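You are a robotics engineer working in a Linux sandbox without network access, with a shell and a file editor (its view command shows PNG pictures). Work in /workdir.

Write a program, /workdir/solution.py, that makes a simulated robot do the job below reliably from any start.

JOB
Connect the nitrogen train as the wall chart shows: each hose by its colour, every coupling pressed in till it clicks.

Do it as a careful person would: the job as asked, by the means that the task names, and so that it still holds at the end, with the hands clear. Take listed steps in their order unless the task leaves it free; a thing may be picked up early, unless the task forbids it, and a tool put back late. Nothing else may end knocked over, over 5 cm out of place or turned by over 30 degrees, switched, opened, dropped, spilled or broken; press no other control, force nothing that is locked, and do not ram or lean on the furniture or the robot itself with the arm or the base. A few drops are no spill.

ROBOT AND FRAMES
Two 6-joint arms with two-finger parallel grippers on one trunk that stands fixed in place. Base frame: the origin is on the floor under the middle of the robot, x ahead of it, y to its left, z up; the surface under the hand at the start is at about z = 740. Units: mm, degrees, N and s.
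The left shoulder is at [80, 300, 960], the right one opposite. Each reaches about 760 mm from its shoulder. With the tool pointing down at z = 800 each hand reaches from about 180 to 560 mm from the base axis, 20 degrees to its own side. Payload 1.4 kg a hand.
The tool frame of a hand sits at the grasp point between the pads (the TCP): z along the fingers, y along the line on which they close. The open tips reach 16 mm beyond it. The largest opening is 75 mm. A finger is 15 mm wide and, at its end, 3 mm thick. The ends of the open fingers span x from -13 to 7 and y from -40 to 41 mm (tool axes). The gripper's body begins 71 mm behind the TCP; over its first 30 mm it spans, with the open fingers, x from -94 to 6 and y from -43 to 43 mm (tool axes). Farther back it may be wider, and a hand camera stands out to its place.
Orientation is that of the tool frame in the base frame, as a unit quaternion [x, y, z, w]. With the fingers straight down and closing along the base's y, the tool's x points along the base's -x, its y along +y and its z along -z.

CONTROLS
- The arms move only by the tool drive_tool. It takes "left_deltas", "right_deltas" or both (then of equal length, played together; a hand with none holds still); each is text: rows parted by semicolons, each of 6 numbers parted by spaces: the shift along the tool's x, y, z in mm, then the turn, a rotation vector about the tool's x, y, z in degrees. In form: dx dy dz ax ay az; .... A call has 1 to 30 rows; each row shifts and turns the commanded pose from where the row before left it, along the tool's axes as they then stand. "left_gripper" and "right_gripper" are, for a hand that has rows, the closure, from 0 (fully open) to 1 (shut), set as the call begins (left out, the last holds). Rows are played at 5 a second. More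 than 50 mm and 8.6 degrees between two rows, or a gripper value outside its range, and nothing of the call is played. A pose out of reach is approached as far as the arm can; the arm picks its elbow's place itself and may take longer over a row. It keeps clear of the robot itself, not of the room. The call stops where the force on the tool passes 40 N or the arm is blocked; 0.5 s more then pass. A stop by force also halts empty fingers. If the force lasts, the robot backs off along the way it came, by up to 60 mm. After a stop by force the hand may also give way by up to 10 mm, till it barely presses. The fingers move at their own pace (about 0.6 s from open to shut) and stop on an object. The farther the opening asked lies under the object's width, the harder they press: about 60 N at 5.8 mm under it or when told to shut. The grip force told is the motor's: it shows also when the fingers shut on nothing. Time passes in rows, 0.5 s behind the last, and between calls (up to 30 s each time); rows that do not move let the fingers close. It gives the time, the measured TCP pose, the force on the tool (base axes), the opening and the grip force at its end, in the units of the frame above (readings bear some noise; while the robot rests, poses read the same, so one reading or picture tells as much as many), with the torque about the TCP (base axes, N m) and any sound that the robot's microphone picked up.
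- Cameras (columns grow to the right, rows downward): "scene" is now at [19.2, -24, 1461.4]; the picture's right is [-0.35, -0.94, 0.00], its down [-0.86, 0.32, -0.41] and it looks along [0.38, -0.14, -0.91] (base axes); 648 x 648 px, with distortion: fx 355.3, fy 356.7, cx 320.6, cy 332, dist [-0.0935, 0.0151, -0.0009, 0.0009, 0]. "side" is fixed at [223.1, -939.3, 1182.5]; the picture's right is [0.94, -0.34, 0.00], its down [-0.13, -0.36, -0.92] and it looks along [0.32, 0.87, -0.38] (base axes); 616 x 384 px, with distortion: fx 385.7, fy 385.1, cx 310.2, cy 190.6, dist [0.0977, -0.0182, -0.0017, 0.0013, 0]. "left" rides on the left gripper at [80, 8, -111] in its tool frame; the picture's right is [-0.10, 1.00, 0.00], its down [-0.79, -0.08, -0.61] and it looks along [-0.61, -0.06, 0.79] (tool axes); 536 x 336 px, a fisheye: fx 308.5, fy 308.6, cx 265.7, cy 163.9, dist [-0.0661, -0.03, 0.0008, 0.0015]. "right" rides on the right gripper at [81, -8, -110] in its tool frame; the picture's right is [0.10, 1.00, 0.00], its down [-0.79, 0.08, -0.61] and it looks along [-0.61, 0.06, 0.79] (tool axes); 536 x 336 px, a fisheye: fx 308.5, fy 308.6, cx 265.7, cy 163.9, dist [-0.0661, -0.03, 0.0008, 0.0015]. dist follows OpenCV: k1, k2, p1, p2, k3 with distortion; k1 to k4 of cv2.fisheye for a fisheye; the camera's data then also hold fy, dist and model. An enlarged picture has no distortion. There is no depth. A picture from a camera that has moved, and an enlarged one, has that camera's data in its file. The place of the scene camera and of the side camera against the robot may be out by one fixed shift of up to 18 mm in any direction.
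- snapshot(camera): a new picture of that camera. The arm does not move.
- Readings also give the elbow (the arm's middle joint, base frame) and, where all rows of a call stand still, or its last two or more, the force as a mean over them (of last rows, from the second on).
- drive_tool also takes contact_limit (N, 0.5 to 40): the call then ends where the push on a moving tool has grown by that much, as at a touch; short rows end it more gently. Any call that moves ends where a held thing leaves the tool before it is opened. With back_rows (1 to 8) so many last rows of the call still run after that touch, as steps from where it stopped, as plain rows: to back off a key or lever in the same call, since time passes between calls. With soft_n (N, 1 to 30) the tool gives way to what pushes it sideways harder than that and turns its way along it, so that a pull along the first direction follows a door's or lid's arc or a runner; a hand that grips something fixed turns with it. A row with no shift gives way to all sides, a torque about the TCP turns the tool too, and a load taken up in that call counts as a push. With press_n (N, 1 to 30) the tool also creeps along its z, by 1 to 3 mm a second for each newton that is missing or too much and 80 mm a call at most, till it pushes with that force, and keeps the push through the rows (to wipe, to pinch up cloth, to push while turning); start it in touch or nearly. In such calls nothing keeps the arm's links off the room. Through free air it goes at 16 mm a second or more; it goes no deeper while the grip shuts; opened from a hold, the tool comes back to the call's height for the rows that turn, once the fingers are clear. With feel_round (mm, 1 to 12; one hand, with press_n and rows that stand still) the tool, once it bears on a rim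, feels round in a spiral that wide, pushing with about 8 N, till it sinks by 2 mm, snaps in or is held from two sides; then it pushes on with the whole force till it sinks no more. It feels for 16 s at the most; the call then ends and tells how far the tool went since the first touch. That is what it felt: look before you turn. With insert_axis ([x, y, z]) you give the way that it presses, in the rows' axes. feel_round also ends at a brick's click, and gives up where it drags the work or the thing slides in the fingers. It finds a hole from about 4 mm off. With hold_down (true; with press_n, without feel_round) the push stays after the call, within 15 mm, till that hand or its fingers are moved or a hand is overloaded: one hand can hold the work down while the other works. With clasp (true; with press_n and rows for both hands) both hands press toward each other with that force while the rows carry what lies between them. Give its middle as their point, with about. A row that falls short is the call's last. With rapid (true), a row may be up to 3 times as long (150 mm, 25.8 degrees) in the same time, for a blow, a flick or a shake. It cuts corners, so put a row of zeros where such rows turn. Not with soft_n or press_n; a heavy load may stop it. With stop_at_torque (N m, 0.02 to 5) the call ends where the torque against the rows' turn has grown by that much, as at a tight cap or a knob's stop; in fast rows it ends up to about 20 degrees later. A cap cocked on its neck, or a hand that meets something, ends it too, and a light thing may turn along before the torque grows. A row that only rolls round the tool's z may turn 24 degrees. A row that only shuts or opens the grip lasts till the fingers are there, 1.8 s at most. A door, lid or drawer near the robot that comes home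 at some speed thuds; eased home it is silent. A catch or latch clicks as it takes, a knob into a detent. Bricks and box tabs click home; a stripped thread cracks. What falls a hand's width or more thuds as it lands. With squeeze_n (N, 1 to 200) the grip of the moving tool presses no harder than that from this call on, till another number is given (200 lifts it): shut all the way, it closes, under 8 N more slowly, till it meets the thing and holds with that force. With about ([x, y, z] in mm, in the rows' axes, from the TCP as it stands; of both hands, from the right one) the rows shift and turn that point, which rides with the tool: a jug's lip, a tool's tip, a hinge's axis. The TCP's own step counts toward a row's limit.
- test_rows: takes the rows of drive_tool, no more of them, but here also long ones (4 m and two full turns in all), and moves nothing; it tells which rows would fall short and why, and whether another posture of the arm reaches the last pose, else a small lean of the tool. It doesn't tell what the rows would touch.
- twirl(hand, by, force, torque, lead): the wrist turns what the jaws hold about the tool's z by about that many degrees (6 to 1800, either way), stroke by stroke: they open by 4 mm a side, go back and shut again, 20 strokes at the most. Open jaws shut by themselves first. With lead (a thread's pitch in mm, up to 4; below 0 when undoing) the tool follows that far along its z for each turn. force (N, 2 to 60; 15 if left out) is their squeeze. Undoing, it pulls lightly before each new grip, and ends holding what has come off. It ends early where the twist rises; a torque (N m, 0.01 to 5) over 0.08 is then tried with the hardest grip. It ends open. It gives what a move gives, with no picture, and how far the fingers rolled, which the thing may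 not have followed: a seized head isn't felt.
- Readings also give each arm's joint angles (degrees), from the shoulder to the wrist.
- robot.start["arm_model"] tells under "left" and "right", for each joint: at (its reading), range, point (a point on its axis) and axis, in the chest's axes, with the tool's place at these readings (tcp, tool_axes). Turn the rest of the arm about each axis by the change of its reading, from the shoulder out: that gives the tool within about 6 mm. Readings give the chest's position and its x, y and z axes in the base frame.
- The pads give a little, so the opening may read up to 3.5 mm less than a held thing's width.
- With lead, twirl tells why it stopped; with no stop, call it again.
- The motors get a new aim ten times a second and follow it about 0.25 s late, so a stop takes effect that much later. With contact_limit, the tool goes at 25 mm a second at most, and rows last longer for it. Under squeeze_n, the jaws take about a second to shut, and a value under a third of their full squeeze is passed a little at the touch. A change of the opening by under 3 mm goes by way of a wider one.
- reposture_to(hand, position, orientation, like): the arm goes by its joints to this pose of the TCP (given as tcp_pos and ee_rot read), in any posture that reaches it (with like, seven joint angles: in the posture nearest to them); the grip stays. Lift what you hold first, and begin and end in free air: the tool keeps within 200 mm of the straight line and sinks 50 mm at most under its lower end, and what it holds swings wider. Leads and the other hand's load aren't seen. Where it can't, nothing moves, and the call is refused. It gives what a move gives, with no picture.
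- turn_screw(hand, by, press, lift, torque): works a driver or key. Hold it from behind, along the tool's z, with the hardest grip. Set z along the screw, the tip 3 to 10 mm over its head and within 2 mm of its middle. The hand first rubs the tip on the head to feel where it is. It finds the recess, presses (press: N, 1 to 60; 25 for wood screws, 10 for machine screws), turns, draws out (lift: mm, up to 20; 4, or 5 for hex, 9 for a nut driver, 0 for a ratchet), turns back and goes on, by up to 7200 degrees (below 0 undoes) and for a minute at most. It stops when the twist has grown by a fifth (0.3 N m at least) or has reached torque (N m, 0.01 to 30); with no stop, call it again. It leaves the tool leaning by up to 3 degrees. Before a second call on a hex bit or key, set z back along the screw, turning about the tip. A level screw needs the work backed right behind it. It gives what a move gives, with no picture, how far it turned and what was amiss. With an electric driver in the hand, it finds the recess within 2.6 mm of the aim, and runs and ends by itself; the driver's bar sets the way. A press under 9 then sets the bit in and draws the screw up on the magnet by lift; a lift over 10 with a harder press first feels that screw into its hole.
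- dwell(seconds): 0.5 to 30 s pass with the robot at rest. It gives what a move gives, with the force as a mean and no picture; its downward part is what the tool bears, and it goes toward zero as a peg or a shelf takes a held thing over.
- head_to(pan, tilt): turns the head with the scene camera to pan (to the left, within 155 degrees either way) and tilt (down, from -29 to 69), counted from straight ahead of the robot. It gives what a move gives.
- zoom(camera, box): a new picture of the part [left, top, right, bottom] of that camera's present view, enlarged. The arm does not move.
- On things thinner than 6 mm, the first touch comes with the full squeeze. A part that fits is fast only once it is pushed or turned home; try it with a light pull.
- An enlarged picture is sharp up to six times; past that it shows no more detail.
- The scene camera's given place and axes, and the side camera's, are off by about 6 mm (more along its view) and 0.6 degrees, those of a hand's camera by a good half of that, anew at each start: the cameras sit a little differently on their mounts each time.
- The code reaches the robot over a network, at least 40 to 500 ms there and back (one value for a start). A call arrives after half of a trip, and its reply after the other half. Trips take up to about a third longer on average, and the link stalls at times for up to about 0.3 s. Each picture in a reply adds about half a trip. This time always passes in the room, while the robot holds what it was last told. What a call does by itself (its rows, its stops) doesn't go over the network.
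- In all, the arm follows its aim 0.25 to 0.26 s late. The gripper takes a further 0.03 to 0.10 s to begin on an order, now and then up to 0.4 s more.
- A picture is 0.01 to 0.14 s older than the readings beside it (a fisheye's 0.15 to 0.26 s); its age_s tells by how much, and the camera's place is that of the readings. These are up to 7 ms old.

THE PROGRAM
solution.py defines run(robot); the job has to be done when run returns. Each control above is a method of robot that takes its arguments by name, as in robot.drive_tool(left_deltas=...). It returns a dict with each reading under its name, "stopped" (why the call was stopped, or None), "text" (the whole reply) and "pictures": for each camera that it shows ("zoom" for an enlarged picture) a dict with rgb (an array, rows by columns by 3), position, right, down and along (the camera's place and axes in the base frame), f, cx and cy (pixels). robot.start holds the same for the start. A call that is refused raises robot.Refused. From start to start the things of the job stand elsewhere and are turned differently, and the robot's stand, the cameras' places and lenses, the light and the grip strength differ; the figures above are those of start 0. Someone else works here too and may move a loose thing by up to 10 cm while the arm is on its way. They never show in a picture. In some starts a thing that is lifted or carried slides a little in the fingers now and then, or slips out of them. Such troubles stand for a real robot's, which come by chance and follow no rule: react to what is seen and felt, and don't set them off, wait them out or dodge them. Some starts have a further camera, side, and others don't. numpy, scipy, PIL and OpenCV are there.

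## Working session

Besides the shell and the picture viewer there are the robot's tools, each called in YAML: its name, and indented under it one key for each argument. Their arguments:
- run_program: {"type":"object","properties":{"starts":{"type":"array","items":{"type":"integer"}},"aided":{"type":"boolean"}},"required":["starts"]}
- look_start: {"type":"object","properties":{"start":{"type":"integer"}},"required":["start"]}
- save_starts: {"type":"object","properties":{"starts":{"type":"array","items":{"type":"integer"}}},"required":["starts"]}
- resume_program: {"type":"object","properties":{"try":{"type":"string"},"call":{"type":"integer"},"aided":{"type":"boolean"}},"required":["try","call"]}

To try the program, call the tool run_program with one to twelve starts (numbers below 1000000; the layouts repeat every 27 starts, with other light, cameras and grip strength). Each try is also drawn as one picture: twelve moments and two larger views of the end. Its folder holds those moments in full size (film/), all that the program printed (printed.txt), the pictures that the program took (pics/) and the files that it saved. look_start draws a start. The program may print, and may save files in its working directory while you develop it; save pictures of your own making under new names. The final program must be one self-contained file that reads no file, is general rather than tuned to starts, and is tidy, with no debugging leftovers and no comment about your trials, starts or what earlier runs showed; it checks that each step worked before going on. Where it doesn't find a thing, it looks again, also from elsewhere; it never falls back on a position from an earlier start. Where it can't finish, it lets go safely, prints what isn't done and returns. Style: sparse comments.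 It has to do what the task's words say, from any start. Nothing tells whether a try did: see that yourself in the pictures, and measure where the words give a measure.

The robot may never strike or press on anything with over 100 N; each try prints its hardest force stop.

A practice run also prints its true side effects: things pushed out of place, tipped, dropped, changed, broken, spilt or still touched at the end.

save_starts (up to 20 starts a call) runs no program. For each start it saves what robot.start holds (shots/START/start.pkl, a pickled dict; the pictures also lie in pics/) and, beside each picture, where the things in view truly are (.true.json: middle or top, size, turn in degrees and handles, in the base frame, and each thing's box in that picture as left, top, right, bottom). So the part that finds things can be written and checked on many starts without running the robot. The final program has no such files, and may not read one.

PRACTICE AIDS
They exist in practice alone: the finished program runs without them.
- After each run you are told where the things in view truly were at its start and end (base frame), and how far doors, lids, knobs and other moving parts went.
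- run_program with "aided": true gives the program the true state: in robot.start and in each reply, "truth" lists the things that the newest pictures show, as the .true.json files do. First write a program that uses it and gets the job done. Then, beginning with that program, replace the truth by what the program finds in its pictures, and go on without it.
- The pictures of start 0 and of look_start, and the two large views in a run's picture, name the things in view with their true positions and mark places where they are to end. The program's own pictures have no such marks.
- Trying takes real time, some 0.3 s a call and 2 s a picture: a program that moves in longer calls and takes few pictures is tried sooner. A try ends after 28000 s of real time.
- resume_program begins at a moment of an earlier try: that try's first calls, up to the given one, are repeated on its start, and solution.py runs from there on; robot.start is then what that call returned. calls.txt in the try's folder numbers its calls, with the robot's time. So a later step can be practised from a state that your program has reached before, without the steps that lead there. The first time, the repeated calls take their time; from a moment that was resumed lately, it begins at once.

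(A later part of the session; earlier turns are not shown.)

run_program:
  starts: [221,229,233,234,236,242,248,256,260,261,263,269]
  aided: true

```text
start 221: the program ran to its end; ended at 1380 s after 883 calls; force stops 0; side effects: none; picture: runs/037_start221/film.png
truly, at the start (base frame, mm): blue hose middle [391.0, 27.0, 743.0]; blue coupling middle [483.0, 76.0, 747.0], turned -76.0 degrees; blue coupling middle [495.0, 27.0, 747.0], turned -76.0 degrees; red hose middle [370.0, 266.0, 743.0]; red coupling middle [465.0, 222.0, 747.0], turned -129.0 degrees; red coupling middle [433.0, 183.0, 747.0], turned -129.0 degrees; yellow hose middle [430.0, -153.0, 749.0]; yellow coupling middle [534.0, -183.0, 747.0], turned -125.0 degrees; yellow coupling middle [505.0, -224.0, 747.0], turned -125.0 degrees; green hose middle [381.0, -140.0, 743.0]; green coupling middle [454.0, -65.0, 747.0], turned -58.0 degrees; green coupling middle [481.0, -107.0, 747.0], turned -58.0 degrees; black hose middle [420.0, -291.0, 743.0]; black coupling middle [524.0, -278.0, 747.0], turned -97.0 degrees; black coupling middle [518.0, -327.0, 747.0], turned -97.0 degrees
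truly, at the end (base frame, mm): blue hose middle [450.0, 184.0, 764.0]; blue coupling middle [548.0, 263.0, 782.0], turned -89.0 degrees; blue coupling middle [548.0, 103.0, 782.0], turned -91.0 degrees; red hose middle [456.0, 104.0, 768.0]; red coupling middle [548.0, 211.0, 782.0], turned -89.0 degrees; red coupling middle [548.0, -6.0, 781.0], turned -92.0 degrees; yellow hose middle [456.0, -171.0, 764.0]; yellow coupling middle [548.0, -59.0, 782.0], turned -88.0 degrees; yellow coupling middle [548.0, -276.0, 782.0], turned -92.0 degrees; green hose middle [461.0, -259.0, 768.0]; green coupling middle [548.0, -142.0, 782.0], turned -90.0 degrees; green coupling middle [548.0, -328.0, 782.0], turned -90.0 degrees; black hose middle [468.0, -300.0, 768.0]; black coupling middle [547.0, -194.0, 781.0], turned -90.0 degrees; black coupling middle [548.0, -437.0, 782.0], turned -93.0 degrees
clicked 10 setbacks {'yellow': 1, 'red': 0.5, 'green': 13.0} steps 31 real 3267

start 229: the program ran to its end; ended at 789 s after 537 calls; force stops 1, the hardest at 40 N; side effects: none; picture: runs/037_start229/film.png
truly, at the start (base frame, mm): blue hose middle [365.0, 68.0, 743.0]; blue coupling middle [458.0, 117.0, 747.0], turned -76.0 degrees; blue coupling middle [470.0, 69.0, 747.0], turned -76.0 degrees; red hose middle [339.0, 187.0, 743.0]; red coupling middle [431.0, 237.0, 747.0], turned -75.0 degrees; red coupling middle [444.0, 189.0, 747.0], turned -75.0 degrees; yellow hose middle [282.0, -162.0, 745.0]; yellow coupling middle [378.0, -129.0, 748.0], turned -85.0 degrees; yellow coupling middle [389.0, -172.0, 747.0], turned -82.0 degrees; green hose middle [323.0, -83.0, 743.0]; green coupling middle [400.0, -11.0, 747.0], turned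 -61.0 degrees; green coupling middle [424.0, -55.0, 747.0], turned -60.0 degrees; black hose middle [367.0, -257.0, 743.0]; black coupling middle [473.0, -241.0, 747.0], turned -95.0 degrees; black coupling middle [465.0, -290.0, 747.0], turned -93.0 degrees; funnel middle [-10.0, 790.0, 962.0], turned -160.0 degrees
truly, at the end (base frame, mm): blue hose middle [408.0, 209.0, 765.0]; blue coupling middle [498.0, 313.0, 781.0], turned -88.0 degrees; blue coupling middle [498.0, 152.0, 782.0], turned -90.0 degrees; red hose middle [407.0, 163.0, 767.0]; red coupling middle [498.0, 261.0, 782.0], turned -89.0 degrees; red coupling middle [498.0, 44.0, 782.0], turned -93.0 degrees; yellow hose middle [405.0, -117.0, 771.0]; yellow coupling middle [497.0, -9.0, 781.0], turned -88.0 degrees; yellow coupling middle [498.0, -226.0, 782.0], turned -92.0 degrees; green hose middle [402.0, -183.0, 767.0]; green coupling middle [498.0, -92.0, 782.0], turned -88.0 degrees; green coupling middle [498.0, -278.0, 782.0], turned -93.0 degrees; black hose middle [413.0, -265.0, 767.0]; black coupling middle [498.0, -144.0, 781.0], turned -88.0 degrees; black coupling middle [498.0, -387.0, 782.0], turned -92.0 degrees; funnel middle [-10.0, 790.0, 962.0], turned -160.0 degrees
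clicked 10 setbacks {'yellow': 1.5, 'blue': 0.5, 'green': 0.5} steps 16 real 1918

start 233: the program ran to its end; ended at 1294 s after 861 calls; force stops 0; side effects: none; picture: runs/037_start233/film.png
truly, at the start (base frame, mm): blue hose middle [331.0, 63.0, 743.0]; blue coupling middle [433.0, 86.0, 747.0], turned -91.0 degrees; blue coupling middle [432.0, 36.0, 747.0], turned -91.0 degrees; red hose middle [348.0, 283.0, 743.0]; red coupling middle [451.0, 304.0, 747.0], turned -92.0 degrees; red coupling middle [449.0, 254.0, 747.0], turned -92.0 degrees; yellow hose middle [338.0, -154.0, 746.0]; yellow coupling middle [435.0, -144.0, 748.0], turned -97.0 degrees; yellow coupling middle [441.0, -170.0, 747.0], turned -87.0 degrees; green hose middle [297.0, -128.0, 745.0]; green coupling middle [356.0, -37.0, 747.0], turned -44.0 degrees; green coupling middle [368.0, -67.0, 747.0], turned -34.0 degrees; black hose middle [242.0, -373.0, 743.0]; black coupling middle [322.0, -305.0, 747.0], turned -63.0 degrees; black coupling middle [344.0, -349.0, 747.0], turned -63.0 degrees
truly, at the end (base frame, mm): blue hose middle [400.0, 233.0, 764.0]; blue coupling middle [498.0, 313.0, 782.0], turned -88.0 degrees; blue coupling middle [498.0, 153.0, 782.0], turned -92.0 degrees; red hose middle [406.0, 153.0, 768.0]; red coupling middle [498.0, 261.0, 782.0], turned -88.0 degrees; red coupling middle [498.0, 44.0, 782.0], turned -91.0 degrees; yellow hose middle [406.0, -117.0, 766.0]; yellow coupling middle [498.0, -9.0, 782.0], turned -88.0 degrees; yellow coupling middle [498.0, -226.0, 782.0], turned -92.0 degrees; green hose middle [402.0, -184.0, 764.0]; green coupling middle [498.0, -92.0, 782.0], turned -88.0 degrees; green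 coupling middle [497.0, -278.0, 782.0], turned -92.0 degrees; black hose middle [411.0, -265.0, 766.0]; black coupling middle [498.0, -144.0, 782.0], turned -88.0 degrees; black coupling middle [498.0, -387.0, 782.0], turned -93.0 degrees
clicked 10 setbacks {'yellow': 0.5, 'red': 0.5, 'green': 6.0} steps 22 real 3286

start 234: the program ran to its end; ended at 650 s after 422 calls; force stops 0; side effects: none; picture: runs/037_start234/film.png
truly, at the start (base frame, mm): blue hose middle [250.0, 140.0, 745.0]; blue coupling middle [335.0, 209.0, 747.0], turned -61.0 degrees; blue coupling middle [345.0, 164.0, 748.0], turned -60.0 degrees; red hose middle [330.0, 274.0, 743.0]; red coupling middle [432.0, 273.0, 747.0], turned -96.0 degrees; red coupling middle [426.0, 223.0, 747.0], turned -96.0 degrees; yellow hose middle [299.0, -159.0, 745.0]; yellow coupling middle [390.0, -99.0, 747.0], turned -67.0 degrees; yellow coupling middle [394.0, -138.0, 748.0], turned -63.0 degrees; green hose middle [263.0, 39.0, 746.0]; green coupling middle [353.0, 75.0, 747.0], turned -84.0 degrees; green coupling middle [373.0, 32.0, 747.0], turned -83.0 degrees; black hose middle [315.0, -257.0, 746.0]; black coupling middle [398.0, -204.0, 747.0], turned -72.0 degrees; black coupling middle [425.0, -244.0, 747.0], turned -73.0 degrees
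truly, at the end (base frame, mm): blue hose middle [350.0, 283.0, 764.0]; blue coupling middle [448.0, 363.0, 782.0], turned -89.0 degrees; blue coupling middle [448.0, 203.0, 782.0], turned -90.0 degrees; red hose middle [355.0, 209.0, 769.0]; red coupling middle [448.0, 311.0, 782.0], turned -89.0 degrees; red coupling middle [448.0, 94.0, 782.0], turned -92.0 degrees; yellow hose middle [357.0, -67.0, 767.0]; yellow coupling middle [448.0, 41.0, 782.0], turned -89.0 degrees; yellow coupling middle [448.0, -176.0, 782.0], turned -92.0 degrees; green hose middle [353.0, -133.0, 766.0]; green coupling middle [448.0, -42.0, 782.0], turned -89.0 degrees; green coupling middle [448.0, -228.0, 782.0], turned -90.0 degrees; black hose middle [361.0, -217.0, 768.0]; black coupling middle [448.0, -94.0, 782.0], turned -87.0 degrees; black coupling middle [448.0, -337.0, 782.0], turned -91.0 degrees
clicked 10 setbacks {'yellow': 0.5, 'blue': 1.5, 'green': 0.5} steps 14 real 1531

start 236: the program ran to its end; ended at 646 s after 445 calls; force stops 0; side effects: none; picture: runs/037_start236/film.png
truly, at the start (base frame, mm): blue hose middle [397.0, 27.0, 743.0]; blue coupling middle [501.0, 29.0, 747.0], turned -103.0 degrees; blue coupling middle [491.0, -20.0, 747.0], turned -103.0 degrees; red hose middle [419.0, 177.0, 743.0]; red coupling middle [493.0, 252.0, 747.0], turned -59.0 degrees; red coupling middle [519.0, 209.0, 747.0], turned -59.0 degrees; yellow hose middle [362.0, -237.0, 745.0]; yellow coupling middle [456.0, -254.0, 747.0], turned -116.0 degrees; yellow coupling middle [455.0, -296.0, 747.0], turned -112.0 degrees; green hose middle [418.0, -162.0, 746.0]; green coupling middle [496.0, -90.0, 747.0], turned -59.0 degrees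; green coupling middle [512.0, -126.0, 748.0], turned -56.0 degrees; black hose middle [326.0, -416.0, 743.0]; black coupling middle [420.0, -369.0, 747.0], turned -77.0 degrees; black coupling middle [431.0, -418.0, 747.0], turned -77.0 degrees
truly, at the end (base frame, mm): blue hose middle [450.0, 183.0, 764.0]; blue coupling middle [548.0, 263.0, 782.0], turned -88.0 degrees; blue coupling middle [548.0, 103.0, 782.0], turned -92.0 degrees; red hose middle [456.0, 104.0, 768.0]; red coupling middle [548.0, 211.0, 782.0], turned -89.0 degrees; red coupling middle [548.0, -6.0, 781.0], turned -92.0 degrees; yellow hose middle [460.0, -182.0, 783.0]; yellow coupling middle [548.0, -276.0, 782.0], turned 90.0 degrees; yellow coupling middle [548.0, -59.0, 782.0], turned -88.0 degrees; green hose middle [452.0, -234.0, 764.0]; green coupling middle [548.0, -142.0, 782.0], turned -89.0 degrees; green coupling middle [548.0, -328.0, 782.0], turned -92.0 degrees; black hose middle [461.0, -317.0, 772.0]; black coupling middle [548.0, -194.0, 782.0], turned -88.0 degrees; black coupling middle [548.0, -437.0, 782.0], turned -91.0 degrees
clicked 10 setbacks {'green': 0.5, 'yellow': 2.0, 'red': 0.5} steps 16 real 1572

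start 242: the program ran to its end; ended at 627 s after 455 calls; force stops 0; side effects: none; picture: runs/037_start242/film.png
truly, at the start (base frame, mm): blue hose middle [280.0, 99.0, 743.0]; blue coupling middle [376.0, 141.0, 747.0], turned -80.0 degrees; blue coupling middle [384.0, 92.0, 747.0], turned -80.0 degrees; red hose middle [233.0, 253.0, 743.0]; red coupling middle [337.0, 260.0, 747.0], turned -100.0 degrees; red coupling middle [329.0, 210.0, 747.0], turned -100.0 degrees; yellow hose middle [305.0, -93.0, 747.0]; yellow coupling middle [406.0, -129.0, 748.0], turned -122.0 degrees; yellow coupling middle [376.0, -163.0, 747.0], turned -119.0 degrees; green hose middle [301.0, -80.0, 743.0]; green coupling middle [363.0, 0.0, 747.0], turned -55.0 degrees; green coupling middle [408.0, -43.0, 747.0], turned -58.0 degrees; black hose middle [331.0, -253.0, 743.0]; black coupling middle [435.0, -240.0, 747.0], turned -97.0 degrees; black coupling middle [429.0, -289.0, 747.0], turned -96.0 degrees
truly, at the end (base frame, mm): blue hose middle [350.0, 233.0, 765.0]; blue coupling middle [448.0, 313.0, 782.0], turned -89.0 degrees; blue coupling middle [448.0, 153.0, 782.0], turned -91.0 degrees; red hose middle [356.0, 154.0, 769.0]; red coupling middle [448.0, 261.0, 782.0], turned -89.0 degrees; red coupling middle [448.0, 44.0, 781.0], turned -92.0 degrees; yellow hose middle [356.0, -117.0, 768.0]; yellow coupling middle [448.0, -9.0, 782.0], turned -89.0 degrees; yellow coupling middle [447.0, -226.0, 782.0], turned -93.0 degrees; green hose middle [353.0, -186.0, 764.0]; green coupling middle [448.0, -92.0, 781.0], turned -89.0 degrees; green coupling middle [448.0, -278.0, 782.0], turned -90.0 degrees; black hose middle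 [363.0, -262.0, 760.0]; black coupling middle [448.0, -144.0, 781.0], turned -88.0 degrees; black coupling middle [448.0, -387.0, 782.0], turned -92.0 degrees
clicked 10 setbacks {'red': 0.5, 'yellow': 0.5, 'green': 1} steps 13 real 1632

start 248: the program ran to its end; ended at 526 s after 365 calls; force stops 0; side effects: none; picture: runs/037_start248/film.png
truly, at the start (base frame, mm): blue hose middle [391.0, 27.0, 743.0]; blue coupling middle [483.0, 76.0, 747.0], turned -76.0 degrees; blue coupling middle [495.0, 27.0, 747.0], turned -76.0 degrees; red hose middle [370.0, 266.0, 743.0]; red coupling middle [465.0, 222.0, 747.0], turned -129.0 degrees; red coupling middle [433.0, 183.0, 747.0], turned -129.0 degrees; yellow hose middle [430.0, -153.0, 749.0]; yellow coupling middle [534.0, -183.0, 747.0], turned -125.0 degrees; yellow coupling middle [505.0, -224.0, 747.0], turned -125.0 degrees; green hose middle [381.0, -140.0, 743.0]; green coupling middle [454.0, -65.0, 747.0], turned -58.0 degrees; green coupling middle [481.0, -107.0, 747.0], turned -58.0 degrees; black hose middle [420.0, -291.0, 743.0]; black coupling middle [524.0, -278.0, 747.0], turned -97.0 degrees; black coupling middle [518.0, -327.0, 747.0], turned -97.0 degrees
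truly, at the end (base frame, mm): blue hose middle [450.0, 184.0, 764.0]; blue coupling middle [548.0, 263.0, 782.0], turned -89.0 degrees; blue coupling middle [548.0, 103.0, 782.0], turned -91.0 degrees; red hose middle [456.0, 104.0, 769.0]; red coupling middle [548.0, 211.0, 782.0], turned -89.0 degrees; red coupling middle [548.0, -6.0, 781.0], turned -92.0 degrees; yellow hose middle [456.0, -172.0, 765.0]; yellow coupling middle [548.0, -59.0, 782.0], turned -88.0 degrees; yellow coupling middle [548.0, -276.0, 782.0], turned -91.0 degrees; green hose middle [460.0, -255.0, 770.0]; green coupling middle [548.0, -142.0, 782.0], turned -90.0 degrees; green coupling middle [548.0, -328.0, 782.0], turned -90.0 degrees; black hose middle [462.0, -309.0, 768.0]; black coupling middle [547.0, -194.0, 782.0], turned -88.0 degrees; black coupling middle [548.0, -437.0, 782.0], turned -92.0 degrees
clicked 10 setbacks {'red': 0.5} steps 11 real 1418

start 256: the program ran to its end; ended at 615 s after 430 calls; force stops 0; side effects: none; picture: runs/037_start256/film.png
truly, at the start (base frame, mm): blue hose middle [365.0, 68.0, 743.0]; blue coupling middle [458.0, 117.0, 747.0], turned -76.0 degrees; blue coupling middle [470.0, 69.0, 747.0], turned -76.0 degrees; red hose middle [339.0, 187.0, 743.0]; red coupling middle [431.0, 237.0, 747.0], turned -75.0 degrees; red coupling middle [444.0, 189.0, 747.0], turned -75.0 degrees; yellow hose middle [282.0, -162.0, 745.0]; yellow coupling middle [378.0, -129.0, 748.0], turned -85.0 degrees; yellow coupling middle [389.0, -172.0, 747.0], turned -82.0 degrees; green hose middle [323.0, -83.0, 743.0]; green coupling middle [400.0, -11.0, 747.0], turned -61.0 degrees; green coupling middle [424.0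, -55.0, 747.0], turned -60.0 degrees; black hose middle [367.0, -257.0, 743.0]; black coupling middle [473.0, -241.0, 747.0], turned -95.0 degrees; black coupling middle [465.0, -290.0, 747.0], turned -93.0 degrees
truly, at the end (base frame, mm): blue hose middle [408.0, 209.0, 765.0]; blue coupling middle [498.0, 313.0, 782.0], turned -88.0 degrees; blue coupling middle [498.0, 152.0, 782.0], turned -90.0 degrees; red hose middle [407.0, 163.0, 766.0]; red coupling middle [498.0, 261.0, 782.0], turned -89.0 degrees; red coupling middle [498.0, 45.0, 782.0], turned -93.0 degrees; yellow hose middle [417.0, -141.0, 772.0]; yellow coupling middle [498.0, -9.0, 782.0], turned -88.0 degrees; yellow coupling middle [498.0, -227.0, 782.0], turned -90.0 degrees; green hose middle [403.0, -185.0, 766.0]; green coupling middle [498.0, -92.0, 782.0], turned -90.0 degrees; green coupling middle [498.0, -278.0, 782.0], turned -91.0 degrees; black hose middle [417.0, -250.0, 769.0]; black coupling middle [497.0, -144.0, 782.0], turned -89.0 degrees; black coupling middle [498.0, -386.0, 782.0], turned -93.0 degrees; funnel middle [-10.0, 790.0, 962.0], turned -160.0 degrees
clicked 10 setbacks {'black': 1, 'yellow': 1.5, 'blue': 0.5} steps 16 real 1496

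start 260: the program ran to its end; ended at 1554 s after 973 calls; force stops 0; side effects: none; picture: runs/037_start260/film.png
truly, at the start (base frame, mm): blue hose middle [331.0, 63.0, 743.0]; blue coupling middle [433.0, 86.0, 747.0], turned -91.0 degrees; blue coupling middle [432.0, 36.0, 747.0], turned -91.0 degrees; red hose middle [348.0, 283.0, 743.0]; red coupling middle [451.0, 304.0, 747.0], turned -92.0 degrees; red coupling middle [449.0, 254.0, 747.0], turned -92.0 degrees; yellow hose middle [338.0, -154.0, 746.0]; yellow coupling middle [435.0, -144.0, 748.0], turned -97.0 degrees; yellow coupling middle [441.0, -170.0, 747.0], turned -87.0 degrees; green hose middle [297.0, -128.0, 745.0]; green coupling middle [356.0, -37.0, 747.0], turned -44.0 degrees; green coupling middle [368.0, -67.0, 747.0], turned -34.0 degrees; black hose middle [242.0, -373.0, 743.0]; black coupling middle [322.0, -305.0, 747.0], turned -63.0 degrees; black coupling middle [344.0, -349.0, 747.0], turned -63.0 degrees
truly, at the end (base frame, mm): blue hose middle [400.0, 232.0, 764.0]; blue coupling middle [498.0, 313.0, 782.0], turned -88.0 degrees; blue coupling middle [498.0, 153.0, 782.0], turned -92.0 degrees; red hose middle [406.0, 153.0, 768.0]; red coupling middle [498.0, 261.0, 782.0], turned -88.0 degrees; red coupling middle [498.0, 44.0, 782.0], turned -91.0 degrees; yellow hose middle [408.0, -118.0, 764.0]; yellow coupling middle [498.0, -9.0, 782.0], turned -88.0 degrees; yellow coupling middle [498.0, -226.0, 781.0], turned -92.0 degrees; green hose middle [403.0, -182.0, 762.0]; green coupling middle [498.0, -92.0, 782.0], turned -88.0 degrees; green coupling middle [498.0, -278.0, 782.0], turned -93.0 degrees; black hose middle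 [412.0, -269.0, 763.0]; black coupling middle [498.0, -144.0, 782.0], turned -88.0 degrees; black coupling middle [498.0, -387.0, 782.0], turned -92.0 degrees
clicked 10 setbacks {'yellow': 0.5, 'red': 0.5, 'green': 7.0} steps 24 real 3745

start 261: the program ran to its end; ended at 714 s after 498 calls; force stops 0; side effects: none; picture: runs/037_start261/film.png
truly, at the start (base frame, mm): blue hose middle [250.0, 140.0, 745.0]; blue coupling middle [335.0, 209.0, 747.0], turned -61.0 degrees; blue coupling middle [345.0, 164.0, 748.0], turned -60.0 degrees; red hose middle [330.0, 274.0, 743.0]; red coupling middle [432.0, 273.0, 747.0], turned -96.0 degrees; red coupling middle [426.0, 223.0, 747.0], turned -96.0 degrees; yellow hose middle [299.0, -159.0, 745.0]; yellow coupling middle [390.0, -99.0, 747.0], turned -67.0 degrees; yellow coupling middle [394.0, -138.0, 748.0], turned -63.0 degrees; green hose middle [263.0, 39.0, 746.0]; green coupling middle [353.0, 75.0, 747.0], turned -84.0 degrees; green coupling middle [373.0, 32.0, 747.0], turned -83.0 degrees; black hose middle [315.0, -257.0, 746.0]; black coupling middle [398.0, -204.0, 747.0], turned -72.0 degrees; black coupling middle [425.0, -244.0, 747.0], turned -73.0 degrees
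truly, at the end (base frame, mm): blue hose middle [350.0, 284.0, 763.0]; blue coupling middle [448.0, 363.0, 782.0], turned -89.0 degrees; blue coupling middle [448.0, 203.0, 781.0], turned -91.0 degrees; red hose middle [356.0, 209.0, 768.0]; red coupling middle [448.0, 311.0, 782.0], turned -89.0 degrees; red coupling middle [448.0, 94.0, 781.0], turned -92.0 degrees; yellow hose middle [356.0, -70.0, 771.0]; yellow coupling middle [448.0, 41.0, 782.0], turned -88.0 degrees; yellow coupling middle [448.0, -176.0, 782.0], turned -91.0 degrees; green hose middle [356.0, -117.0, 771.0]; green coupling middle [448.0, -42.0, 781.0], turned -90.0 degrees; green coupling middle [448.0, -228.0, 782.0], turned -93.0 degrees; black hose middle [360.0, -215.0, 778.0]; black coupling middle [448.0, -94.0, 782.0], turned -87.0 degrees; black coupling middle [448.0, -337.0, 782.0], turned -93.0 degrees
clicked 10 setbacks {'yellow': 3.0, 'blue': 0.5, 'green': 0.5, 'red': 0.5, 'black': 0.5} steps 18 real 1711

start 263: the program ran to its end; ended at 678 s after 461 calls; force stops 0; side effects: none; picture: runs/037_start263/film.png
truly, at the start (base frame, mm): blue hose middle [397.0, 27.0, 743.0]; blue coupling middle [501.0, 29.0, 747.0], turned -103.0 degrees; blue coupling middle [491.0, -20.0, 747.0], turned -103.0 degrees; red hose middle [419.0, 177.0, 743.0]; red coupling middle [493.0, 252.0, 747.0], turned -59.0 degrees; red coupling middle [519.0, 209.0, 747.0], turned -59.0 degrees; yellow hose middle [362.0, -237.0, 745.0]; yellow coupling middle [456.0, -254.0, 747.0], turned -116.0 degrees; yellow coupling middle [455.0, -296.0, 747.0], turned -112.0 degrees; green hose middle [418.0, -162.0, 746.0]; green coupling middle [496.0, -90.0, 747.0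], turned -59.0 degrees; green coupling middle [512.0, -126.0, 748.0], turned -56.0 degrees; black hose middle [326.0, -416.0, 743.0]; black coupling middle [420.0, -369.0, 747.0], turned -77.0 degrees; black coupling middle [431.0, -418.0, 747.0], turned -77.0 degrees
truly, at the end (base frame, mm): blue hose middle [450.0, 182.0, 764.0]; blue coupling middle [548.0, 263.0, 782.0], turned -88.0 degrees; blue coupling middle [548.0, 103.0, 782.0], turned -92.0 degrees; red hose middle [456.0, 103.0, 768.0]; red coupling middle [548.0, 211.0, 782.0], turned -88.0 degrees; red coupling middle [548.0, -6.0, 782.0], turned -92.0 degrees; yellow hose middle [457.0, -176.0, 765.0]; yellow coupling middle [548.0, -59.0, 782.0], turned -88.0 degrees; yellow coupling middle [548.0, -276.0, 782.0], turned -91.0 degrees; green hose middle [458.0, -218.0, 765.0]; green coupling middle [548.0, -141.0, 782.0], turned -90.0 degrees; green coupling middle [548.0, -328.0, 782.0], turned -92.0 degrees; black hose middle [461.0, -316.0, 771.0]; black coupling middle [548.0, -194.0, 782.0], turned -87.0 degrees; black coupling middle [548.0, -437.0, 782.0], turned -92.0 degrees
clicked 10 setbacks {'green': 1.0, 'yellow': 0.5, 'red': 0.5} steps 14 real 1711

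start 269: the program ran to its end; ended at 594 s after 420 calls; force stops 0; side effects: none; picture: runs/037_start269/film.png
truly, at the start (base frame, mm): blue hose middle [280.0, 99.0, 743.0]; blue coupling middle [376.0, 141.0, 747.0], turned -80.0 degrees; blue coupling middle [384.0, 92.0, 747.0], turned -80.0 degrees; red hose middle [233.0, 253.0, 743.0]; red coupling middle [337.0, 260.0, 747.0], turned -100.0 degrees; red coupling middle [329.0, 210.0, 747.0], turned -100.0 degrees; yellow hose middle [305.0, -93.0, 747.0]; yellow coupling middle [406.0, -129.0, 748.0], turned -122.0 degrees; yellow coupling middle [376.0, -163.0, 747.0], turned -119.0 degrees; green hose middle [301.0, -80.0, 743.0]; green coupling middle [363.0, 0.0, 747.0], turned -55.0 degrees; green coupling middle [408.0, -43.0, 747.0], turned -58.0 degrees; black hose middle [331.0, -253.0, 743.0]; black coupling middle [435.0, -240.0, 747.0], turned -97.0 degrees; black coupling middle [429.0, -289.0, 747.0], turned -96.0 degrees
truly, at the end (base frame, mm): blue hose middle [350.0, 232.0, 765.0]; blue coupling middle [448.0, 313.0, 782.0], turned -89.0 degrees; blue coupling middle [448.0, 153.0, 782.0], turned -91.0 degrees; red hose middle [356.0, 154.0, 769.0]; red coupling middle [448.0, 261.0, 782.0], turned -89.0 degrees; red coupling middle [448.0, 44.0, 782.0], turned -92.0 degrees; yellow hose middle [355.0, -117.0, 767.0]; yellow coupling middle [448.0, -9.0, 782.0], turned -88.0 degrees; yellow coupling middle [447.0, -226.0, 782.0], turned -93.0 degrees; green hose middle [352.0, -187.0, 769.0]; green coupling middle [448.0, -92.0, 782.0], turned -89.0 degrees; green coupling middle [448.0, -278.0, 782.0], turned -90.0 degrees; black hose middle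 [364.0, -257.0, 765.0]; black coupling middle [448.0, -144.0, 782.0], turned -87.0 degrees; black coupling middle [448.0, -387.0, 782.0], turned -92.0 degrees; funnel middle [-60.0, 790.0, 962.0], turned -160.0 degrees
clicked 10 setbacks {'red': 1.5, 'green': 1.0} steps 16 real 1479
```

```bash
cd /workdir; ls; ls runs | tail -30; cat log.sh; cat build.sh; wc -l src/*.py
```

```text
build.sh
dev
last.sh
log.sh
m1.py
mont.py
pics
runs
sheet.py
shots
show.sh
solution.py
src
start0
v
x.sh
030_start69
030_start70
030_start73
030_start75
030_start78
030_start79
036_start105
036_start106
036_start109
036_start123
036_start140
036_start150
036_start161
036_start166
036_start174
036_start181
036_start189
036_start194
037_start221
037_start229
037_start233
037_start234
037_start236
037_start242
037_start248
037_start256
037_start260
037_start261
037_start263
037_start269
#!/bin/sh
# compact log: log.sh RUN_startS
grep -v "haul\|grip 1[45]\|calib" /workdir/runs/$1/log.txt | sed 's/true-nom//; s/SURVEY \([0-9]*\) .*)/S\1/; s/ sweep None//; s/ retreat (0,0)//; s/ tilt44//; s/ turn0//; s/ open32//; s/ st-3 / /; s/^\[\([0-9]*\) [0-9]*s\]/\1/' | cut -c1-${2:-150}
#!/bin/sh
cd /workdir; cat src/*.py > solution.py; [ "$1" = dev ] && cat dev/hook.py >> solution.py; python3 -m pyflakes solution.py 2>/dev/null; python3 -c "import ast;ast.parse(open('/workdir/solution.py').read())"
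  141 src/a_geom.py
   88 src/b_row.py
  173 src/c_bench.py
   58 src/c_chart.py
  147 src/c_hose.py
  261 src/d_arm.py
  108 src/e_hand.py
  166 src/f_grasp.py
  248 src/g_plan.py
   79 src/g_plug.py
  256 src/h_job.py
 1725 total
```

```bash
cd /workdir; cat src/h_job.py
```

```text
MOST_STEPS = 50
MISHAPS = (Trouble, ValueError, IndexError, cv2.error)  # An odd picture can also upset the numerics.


class Job:
    def __init__(self, robot):
        self.link = Link(robot)
        self.hands = [Hand(self.link, side) for side in ("left", "right")]
        self.row, self.whole, self.wanted = None, None, {}
        self.clicked, self.pressed, self.setbacks = set(), Counter(), Counter()
        self.tried, self.doubted = [], []

    def park(self, hand):
        if np.abs(hand.aim - hand.rest).max() > 3:
            self.travel(hand, hand.rest)
        hand.anchor()

    def travel(self, hand, goal, **options):
        """Takes an empty hand through free air, by way of a drawn-in posture where the direct way is tight."""
        def room(q):
            points = apply(hand.tool(q), outline(40))
            return min(np.min(self.row.ahead(points[points[:, 2] < 960]), initial=99), points[:, 2].min() - PORT_Z)

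        start = hand.joints()
        hand.local = np.zeros(6)
        waypoints = [goal]
        if self.row is not None:
            least = min(room(start), room(goal), 30) - 2
            drawn_in = [np.r_[q[0], hand.rest[1:]] for q in (start, goal)]
            ways = [[goal], [drawn_in[1], goal], [drawn_in[0], goal], [*drawn_in, goal]]
            rooms = [min(room(q) for a, b in zip([start, *way], way) for q in np.linspace(a, b, 12)) for way in ways]
            waypoints = ways[int(np.argmax(np.minimum(rooms, least)))]
        path = [q for a, b in zip([start, *waypoints], waypoints) for q in hand.between(a, b, 38, 6.5)]
        hand.follow(path, 48, **options)

    def scene(self, points, half):
        """Enlarged scene pictures round the points, each about half millimetres to either side."""
        views = []
        for point in points:
            pixels = half * self.whole.f[0] / apply(inv(self.whole.T), point)[2]
            views.append(self.link.zoom("scene", self.whole, self.whole.project(point), pixels))
            views[-1].T[2, 3] += self.row.eye_lift if self.row else 0
        return views

    def read_room(self):
        """Finds the ports and reads the chart, with the head turned elsewhere if need be."""
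        for pan, tilt in ((-8, 58), (-8, 52), (-20, 60), (4, 60)):
            self.link("head_to", pan=pan, tilt=tilt)
            self.whole, self.row = self.link.snapshot("scene"), None
            try:
                faces = self.scene([np.array([480.0, y, PORT_Z]) for y in (330, -60, -450)], 230)
                self.row = Row(faces)
                for view in faces:
                    view.T[2, 3] += self.row.eye_lift
                wall = self.scene([apply(self.row.T, [WALL, self.row.y.mean(), 1030])], 380)
                self.wanted = read_chart(wall, faces, self.row)
                return
            except MISHAPS as trouble:
                print(f"{trouble}; looking again")
        raise Trouble("the ports and the chart could not be read")

    def calibrate(self, hand):
        outer = self.row.ports[0 if hand.sign > 0 else -1, 1]
        hand.row, shots = self.row, []
        for extra in (0, 1, 2):
            for share, ahead, z, yaw, tilt in ((0.95, 185, 870, 10, 0), (0.85, 125, 860, 0, 30), (0.65, 95, 825, 30, 44),
                                               (0.1, 95, 830, 0, 46), (0.25, 130, 850, -35, 35), (0.4, 180, 860, -10, 3),
                                               (0.7, 175, 840, -15, 0), (0.6, 90, 825, -30, 44)):
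                place = [self.row.T[0, 3] - ahead - 8 * extra, share * outer + hand.sign * 22 * extra, z + 10 * extra]
                q = hand.solve(pose(attitude(hand.sign * yaw, tilt), place))
                if q is not None:
                    self.travel(hand, q, **{f"{hand.side}_gripper": 0})
                    shots.append((hand.joints(), hand.snapshot()))
            if hand.calibrate(shots):
                return self.park(hand)
        raise Trouble(f"the {hand.side} hand's camera could not be calibrated")

    def close_looks(self):
        """The bench as the hands' cameras show it from above."""
        benches = []
        for hand in self.hands:
            for share in (0.25, 0.75):
                y = self.row.y.mean() + hand.sign * share * np.ptp(self.row.y) / 2
                if (q := hand.solve(pose(attitude(0, 0), apply(self.row.T, [-190, y, 985])))) is not None:
                    self.travel(hand, q, **{f"{hand.side}_gripper": 0})
                    benches.append(Bench([hand.snapshot()], self.row))
            self.park(hand)
        return benches

    def survey(self):
        """Looks at the bench and the ports with both hands out of the way, and from close by for a missing hose."""
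        for hand in self.hands:
            self.park(hand)
        span = np.linspace(self.row.y[0] - 40, self.row.y[-1] + 40, 3)
        bench = Bench(self.scene([apply(self.row.T, [-120, y, AXIS_Z]) for y in span], 215), self.row)
        hoses, taken, close_looks = {}, set(), cache(self.close_looks)
        for colour, ports in self.wanted.items():
            seated = [end for port in ports
                      if (end := bench.in_port(port, colour)).score > (0.5 if port in self.clicked else 0.7)]
            taken.update(end.port for end in seated)
            if hose := Tracer(bench, colour).hose(seated) or max(
                    filter(None, (Tracer(other, colour).hose(seated) for other in close_looks())),
                    key=lambda hose: hose.score, default=None):
                hoses[colour] = hose
        self.clicked &= taken
        return Planner(bench, hoses, self.wanted, self.hands, self.tried)

    def confirm(self, grasp):
        """Checks with the hand's camera that a coupling still lies there, unless two surveys agree that it does."""
        end = grasp.coupling
        if end.port is None and end.score and not any(np.abs(gap(T, end.T)).max() < 5 for T in self.doubted):
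            seen = end.seen_in(grasp.hand.zoom(end.place, 60))
            if seen.score < 0.5 or np.any(np.abs(gap(np.eye(4), inv(end.T) @ seen.T)[[0, 1, 5]]) > [7, 4, 10]):
                self.doubted.append(end.T)
                return False
        return True

    def pick(self, grasp):
        """Takes hold of a coupling or its hose. Returns False if the bench needs another look first."""
        hand, T = grasp.hand, grasp.tool()
        opening = grasp.opening if grasp.sweep is None else 1.5
        if (above := hand.solve(raised(T, 55), margin=0)) is None:
            raise Trouble(f"the {hand.side} arm can't reach the {grasp.coupling.colour} coupling")
        self.travel(hand, above, **{f"{hand.side}_gripper": 1 - grasp.opening / 75})
        hand.locate()
        if not self.confirm(grasp):
            return False
        if grasp.sweep is not None:
            hand.move(grasp.tool(grasp.sweep, 52), step=15, **{f"{hand.side}_gripper": 1 - opening / 75})
            hand.move(grasp.tool(grasp.sweep, 17), raised(T, 17), step=7)
            hand.grip(grasp.opening)
        hand.move(raised(T, 14), step=15)
        hand.settle(raised(T, 13), [2.5, 2, 3], APEX)
        hand.move(raised(T, 0.7), step=5)
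        if np.any(np.abs(hand.settle(T, [2.5, 2.5, 1.2], APEX, tries=5)) > ([9, 6, 9] if grasp.on_hose() else [6, 6, 3.5])):
            raise Trouble(f"the fingers did not get down beside the {grasp.coupling.colour} coupling")
        width = hand.grip(0, squeeze_n=20 if grasp.on_hose() else 200)
        if not (2 < width < 11 if grasp.on_hose() else 11 < width < 18.5):
            raise Trouble(f"the fingers missed the {grasp.coupling.colour} coupling")
        return True

    def carry(self, grasp, poses):
        held = inv(grasp.held())
        grasp.hand.haul([T @ held for T in poses], min(6 + 3 * self.setbacks[grasp.coupling.colour], 12))

    def plug(self, grasp, port, route, last):
        held = grasp.held()
        if last:
            # The hose of a second end comes down from its port and lifts the coupling's rear.
            held = held @ pose(rot([0, 3, 0]), [0, 0, 1.0])
        self.carry(grasp, route)
        if not Insertion(grasp.hand, held, port).seek():
            grasp.hand.move(*(T @ inv(grasp.held()) for T in route[::-1]), raised(grasp.tool(), 3), step=17)
            raise Trouble(f"the {grasp.coupling.colour} coupling did not click")
        self.clicked.add(port)

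    def press_in(self, grasp):
        """Presses home a coupling that sticks in its port."""
        port = grasp.coupling.port
        insertion = Insertion(grasp.hand, grasp.held(), port)
        insertion.offset = insertion.off_axis()
        self.link.sounds.clear()
        insertion.press_home(3, PUSHES[:1] if port in self.clicked else PUSHES)
        if self.link.heard("snap", "click"):
            self.clicked.add(port)

    def release(self, hand, opening):
        with suppress(Trouble):
            hand.aim_here()
        with suppress(Trouble):
            hand.grip(opening)
        with suppress(Trouble):
            T = hand.tool()
            hand.move(nudged(T, np.r_[max(0, PORT_Z + 65 - T[2, 3]) * UP - 12 * self.row.inward, 0, 0, 0]), step=15)

    def unseated(self, planner):
        """The couplings in ports that have not clicked, or that stand out."""
        return [end for hose in planner.hoses.values() for end in hose.ends if end.port is not None
                and (self.pressed[end.port] < 2 and self.row.depth(end.T) < 9.3 if end.port in self.clicked
                     else self.pressed[end.port] < 4)]

    def step(self, planner):
        """Makes one move. Returns False if there is none to make."""
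        for end in self.unseated(planner):
            self.pressed[end.port] += 1
            if grasp := planner.for_pressing(end):
                return self.perform(grasp, self.press_in)
        if not (move := planner.next_move(self.setbacks, 150) or planner.next_move(self.setbacks, 400)):
            return False
        grasp, goal = move
        if np.ndim(goal):
            return self.perform(grasp, self.lay, planner.route_to_spot(grasp, goal))
        last = len(planner.hoses[grasp.coupling.colour].loose) == 1
        return self.perform(grasp, self.plug, goal, planner.route_to_port(grasp, goal), last)

    def lay(self, grasp, route):
        self.carry(grasp, route)
        self.setbacks[grasp.coupling.colour] += 0.5

    def perform(self, grasp, action, *arguments):
        try:
            if not self.pick(grasp):
                return True
            action(grasp, *arguments)
        except Trouble as trouble:
            print(f"{trouble}; trying again")
            self.setbacks[grasp.coupling.colour] += 1
            self.tried.append(grasp)
        self.release(grasp.hand, grasp.opening)
        return True

    def work(self):
        for hand in self.hands:
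            self.park(hand)
        self.read_room()
        for hand in self.hands:
            self.calibrate(hand)
        idle = 0
        for _ in range(MOST_STEPS):
            try:
                planner = self.survey()
                idle = 0 if self.step(planner) else idle + 1
                if idle > 2 or idle and not self.undone():
                    return
            except MISHAPS as trouble:
                print(f"{trouble}; drawing back")
                self.draw_back()
        self.survey()

    def draw_back(self):
        """Opens the hands and parks them."""
        for hand in self.hands:
            if self.row is not None and hand.tool()[2, 3] < PORT_Z + 50:
                self.release(hand, 30)
            with suppress(Trouble):
                self.park(hand)

    def undone(self):
        return [colour for colour, ports in self.wanted.items() if not self.clicked.issuperset(ports)]


def run(robot):
    job = Job(robot)
    try:
        job.work()
    except MISHAPS as trouble:
        print(trouble)
    job.draw_back()
    if not job.wanted:
        print("Not done: no hose is connected.")
    elif job.undone():
        print("Not done: these hoses are not fully connected:", ", ".join(job.undone()))
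    else:
        print("Done: every coupling has clicked into the port that the chart names.")
```

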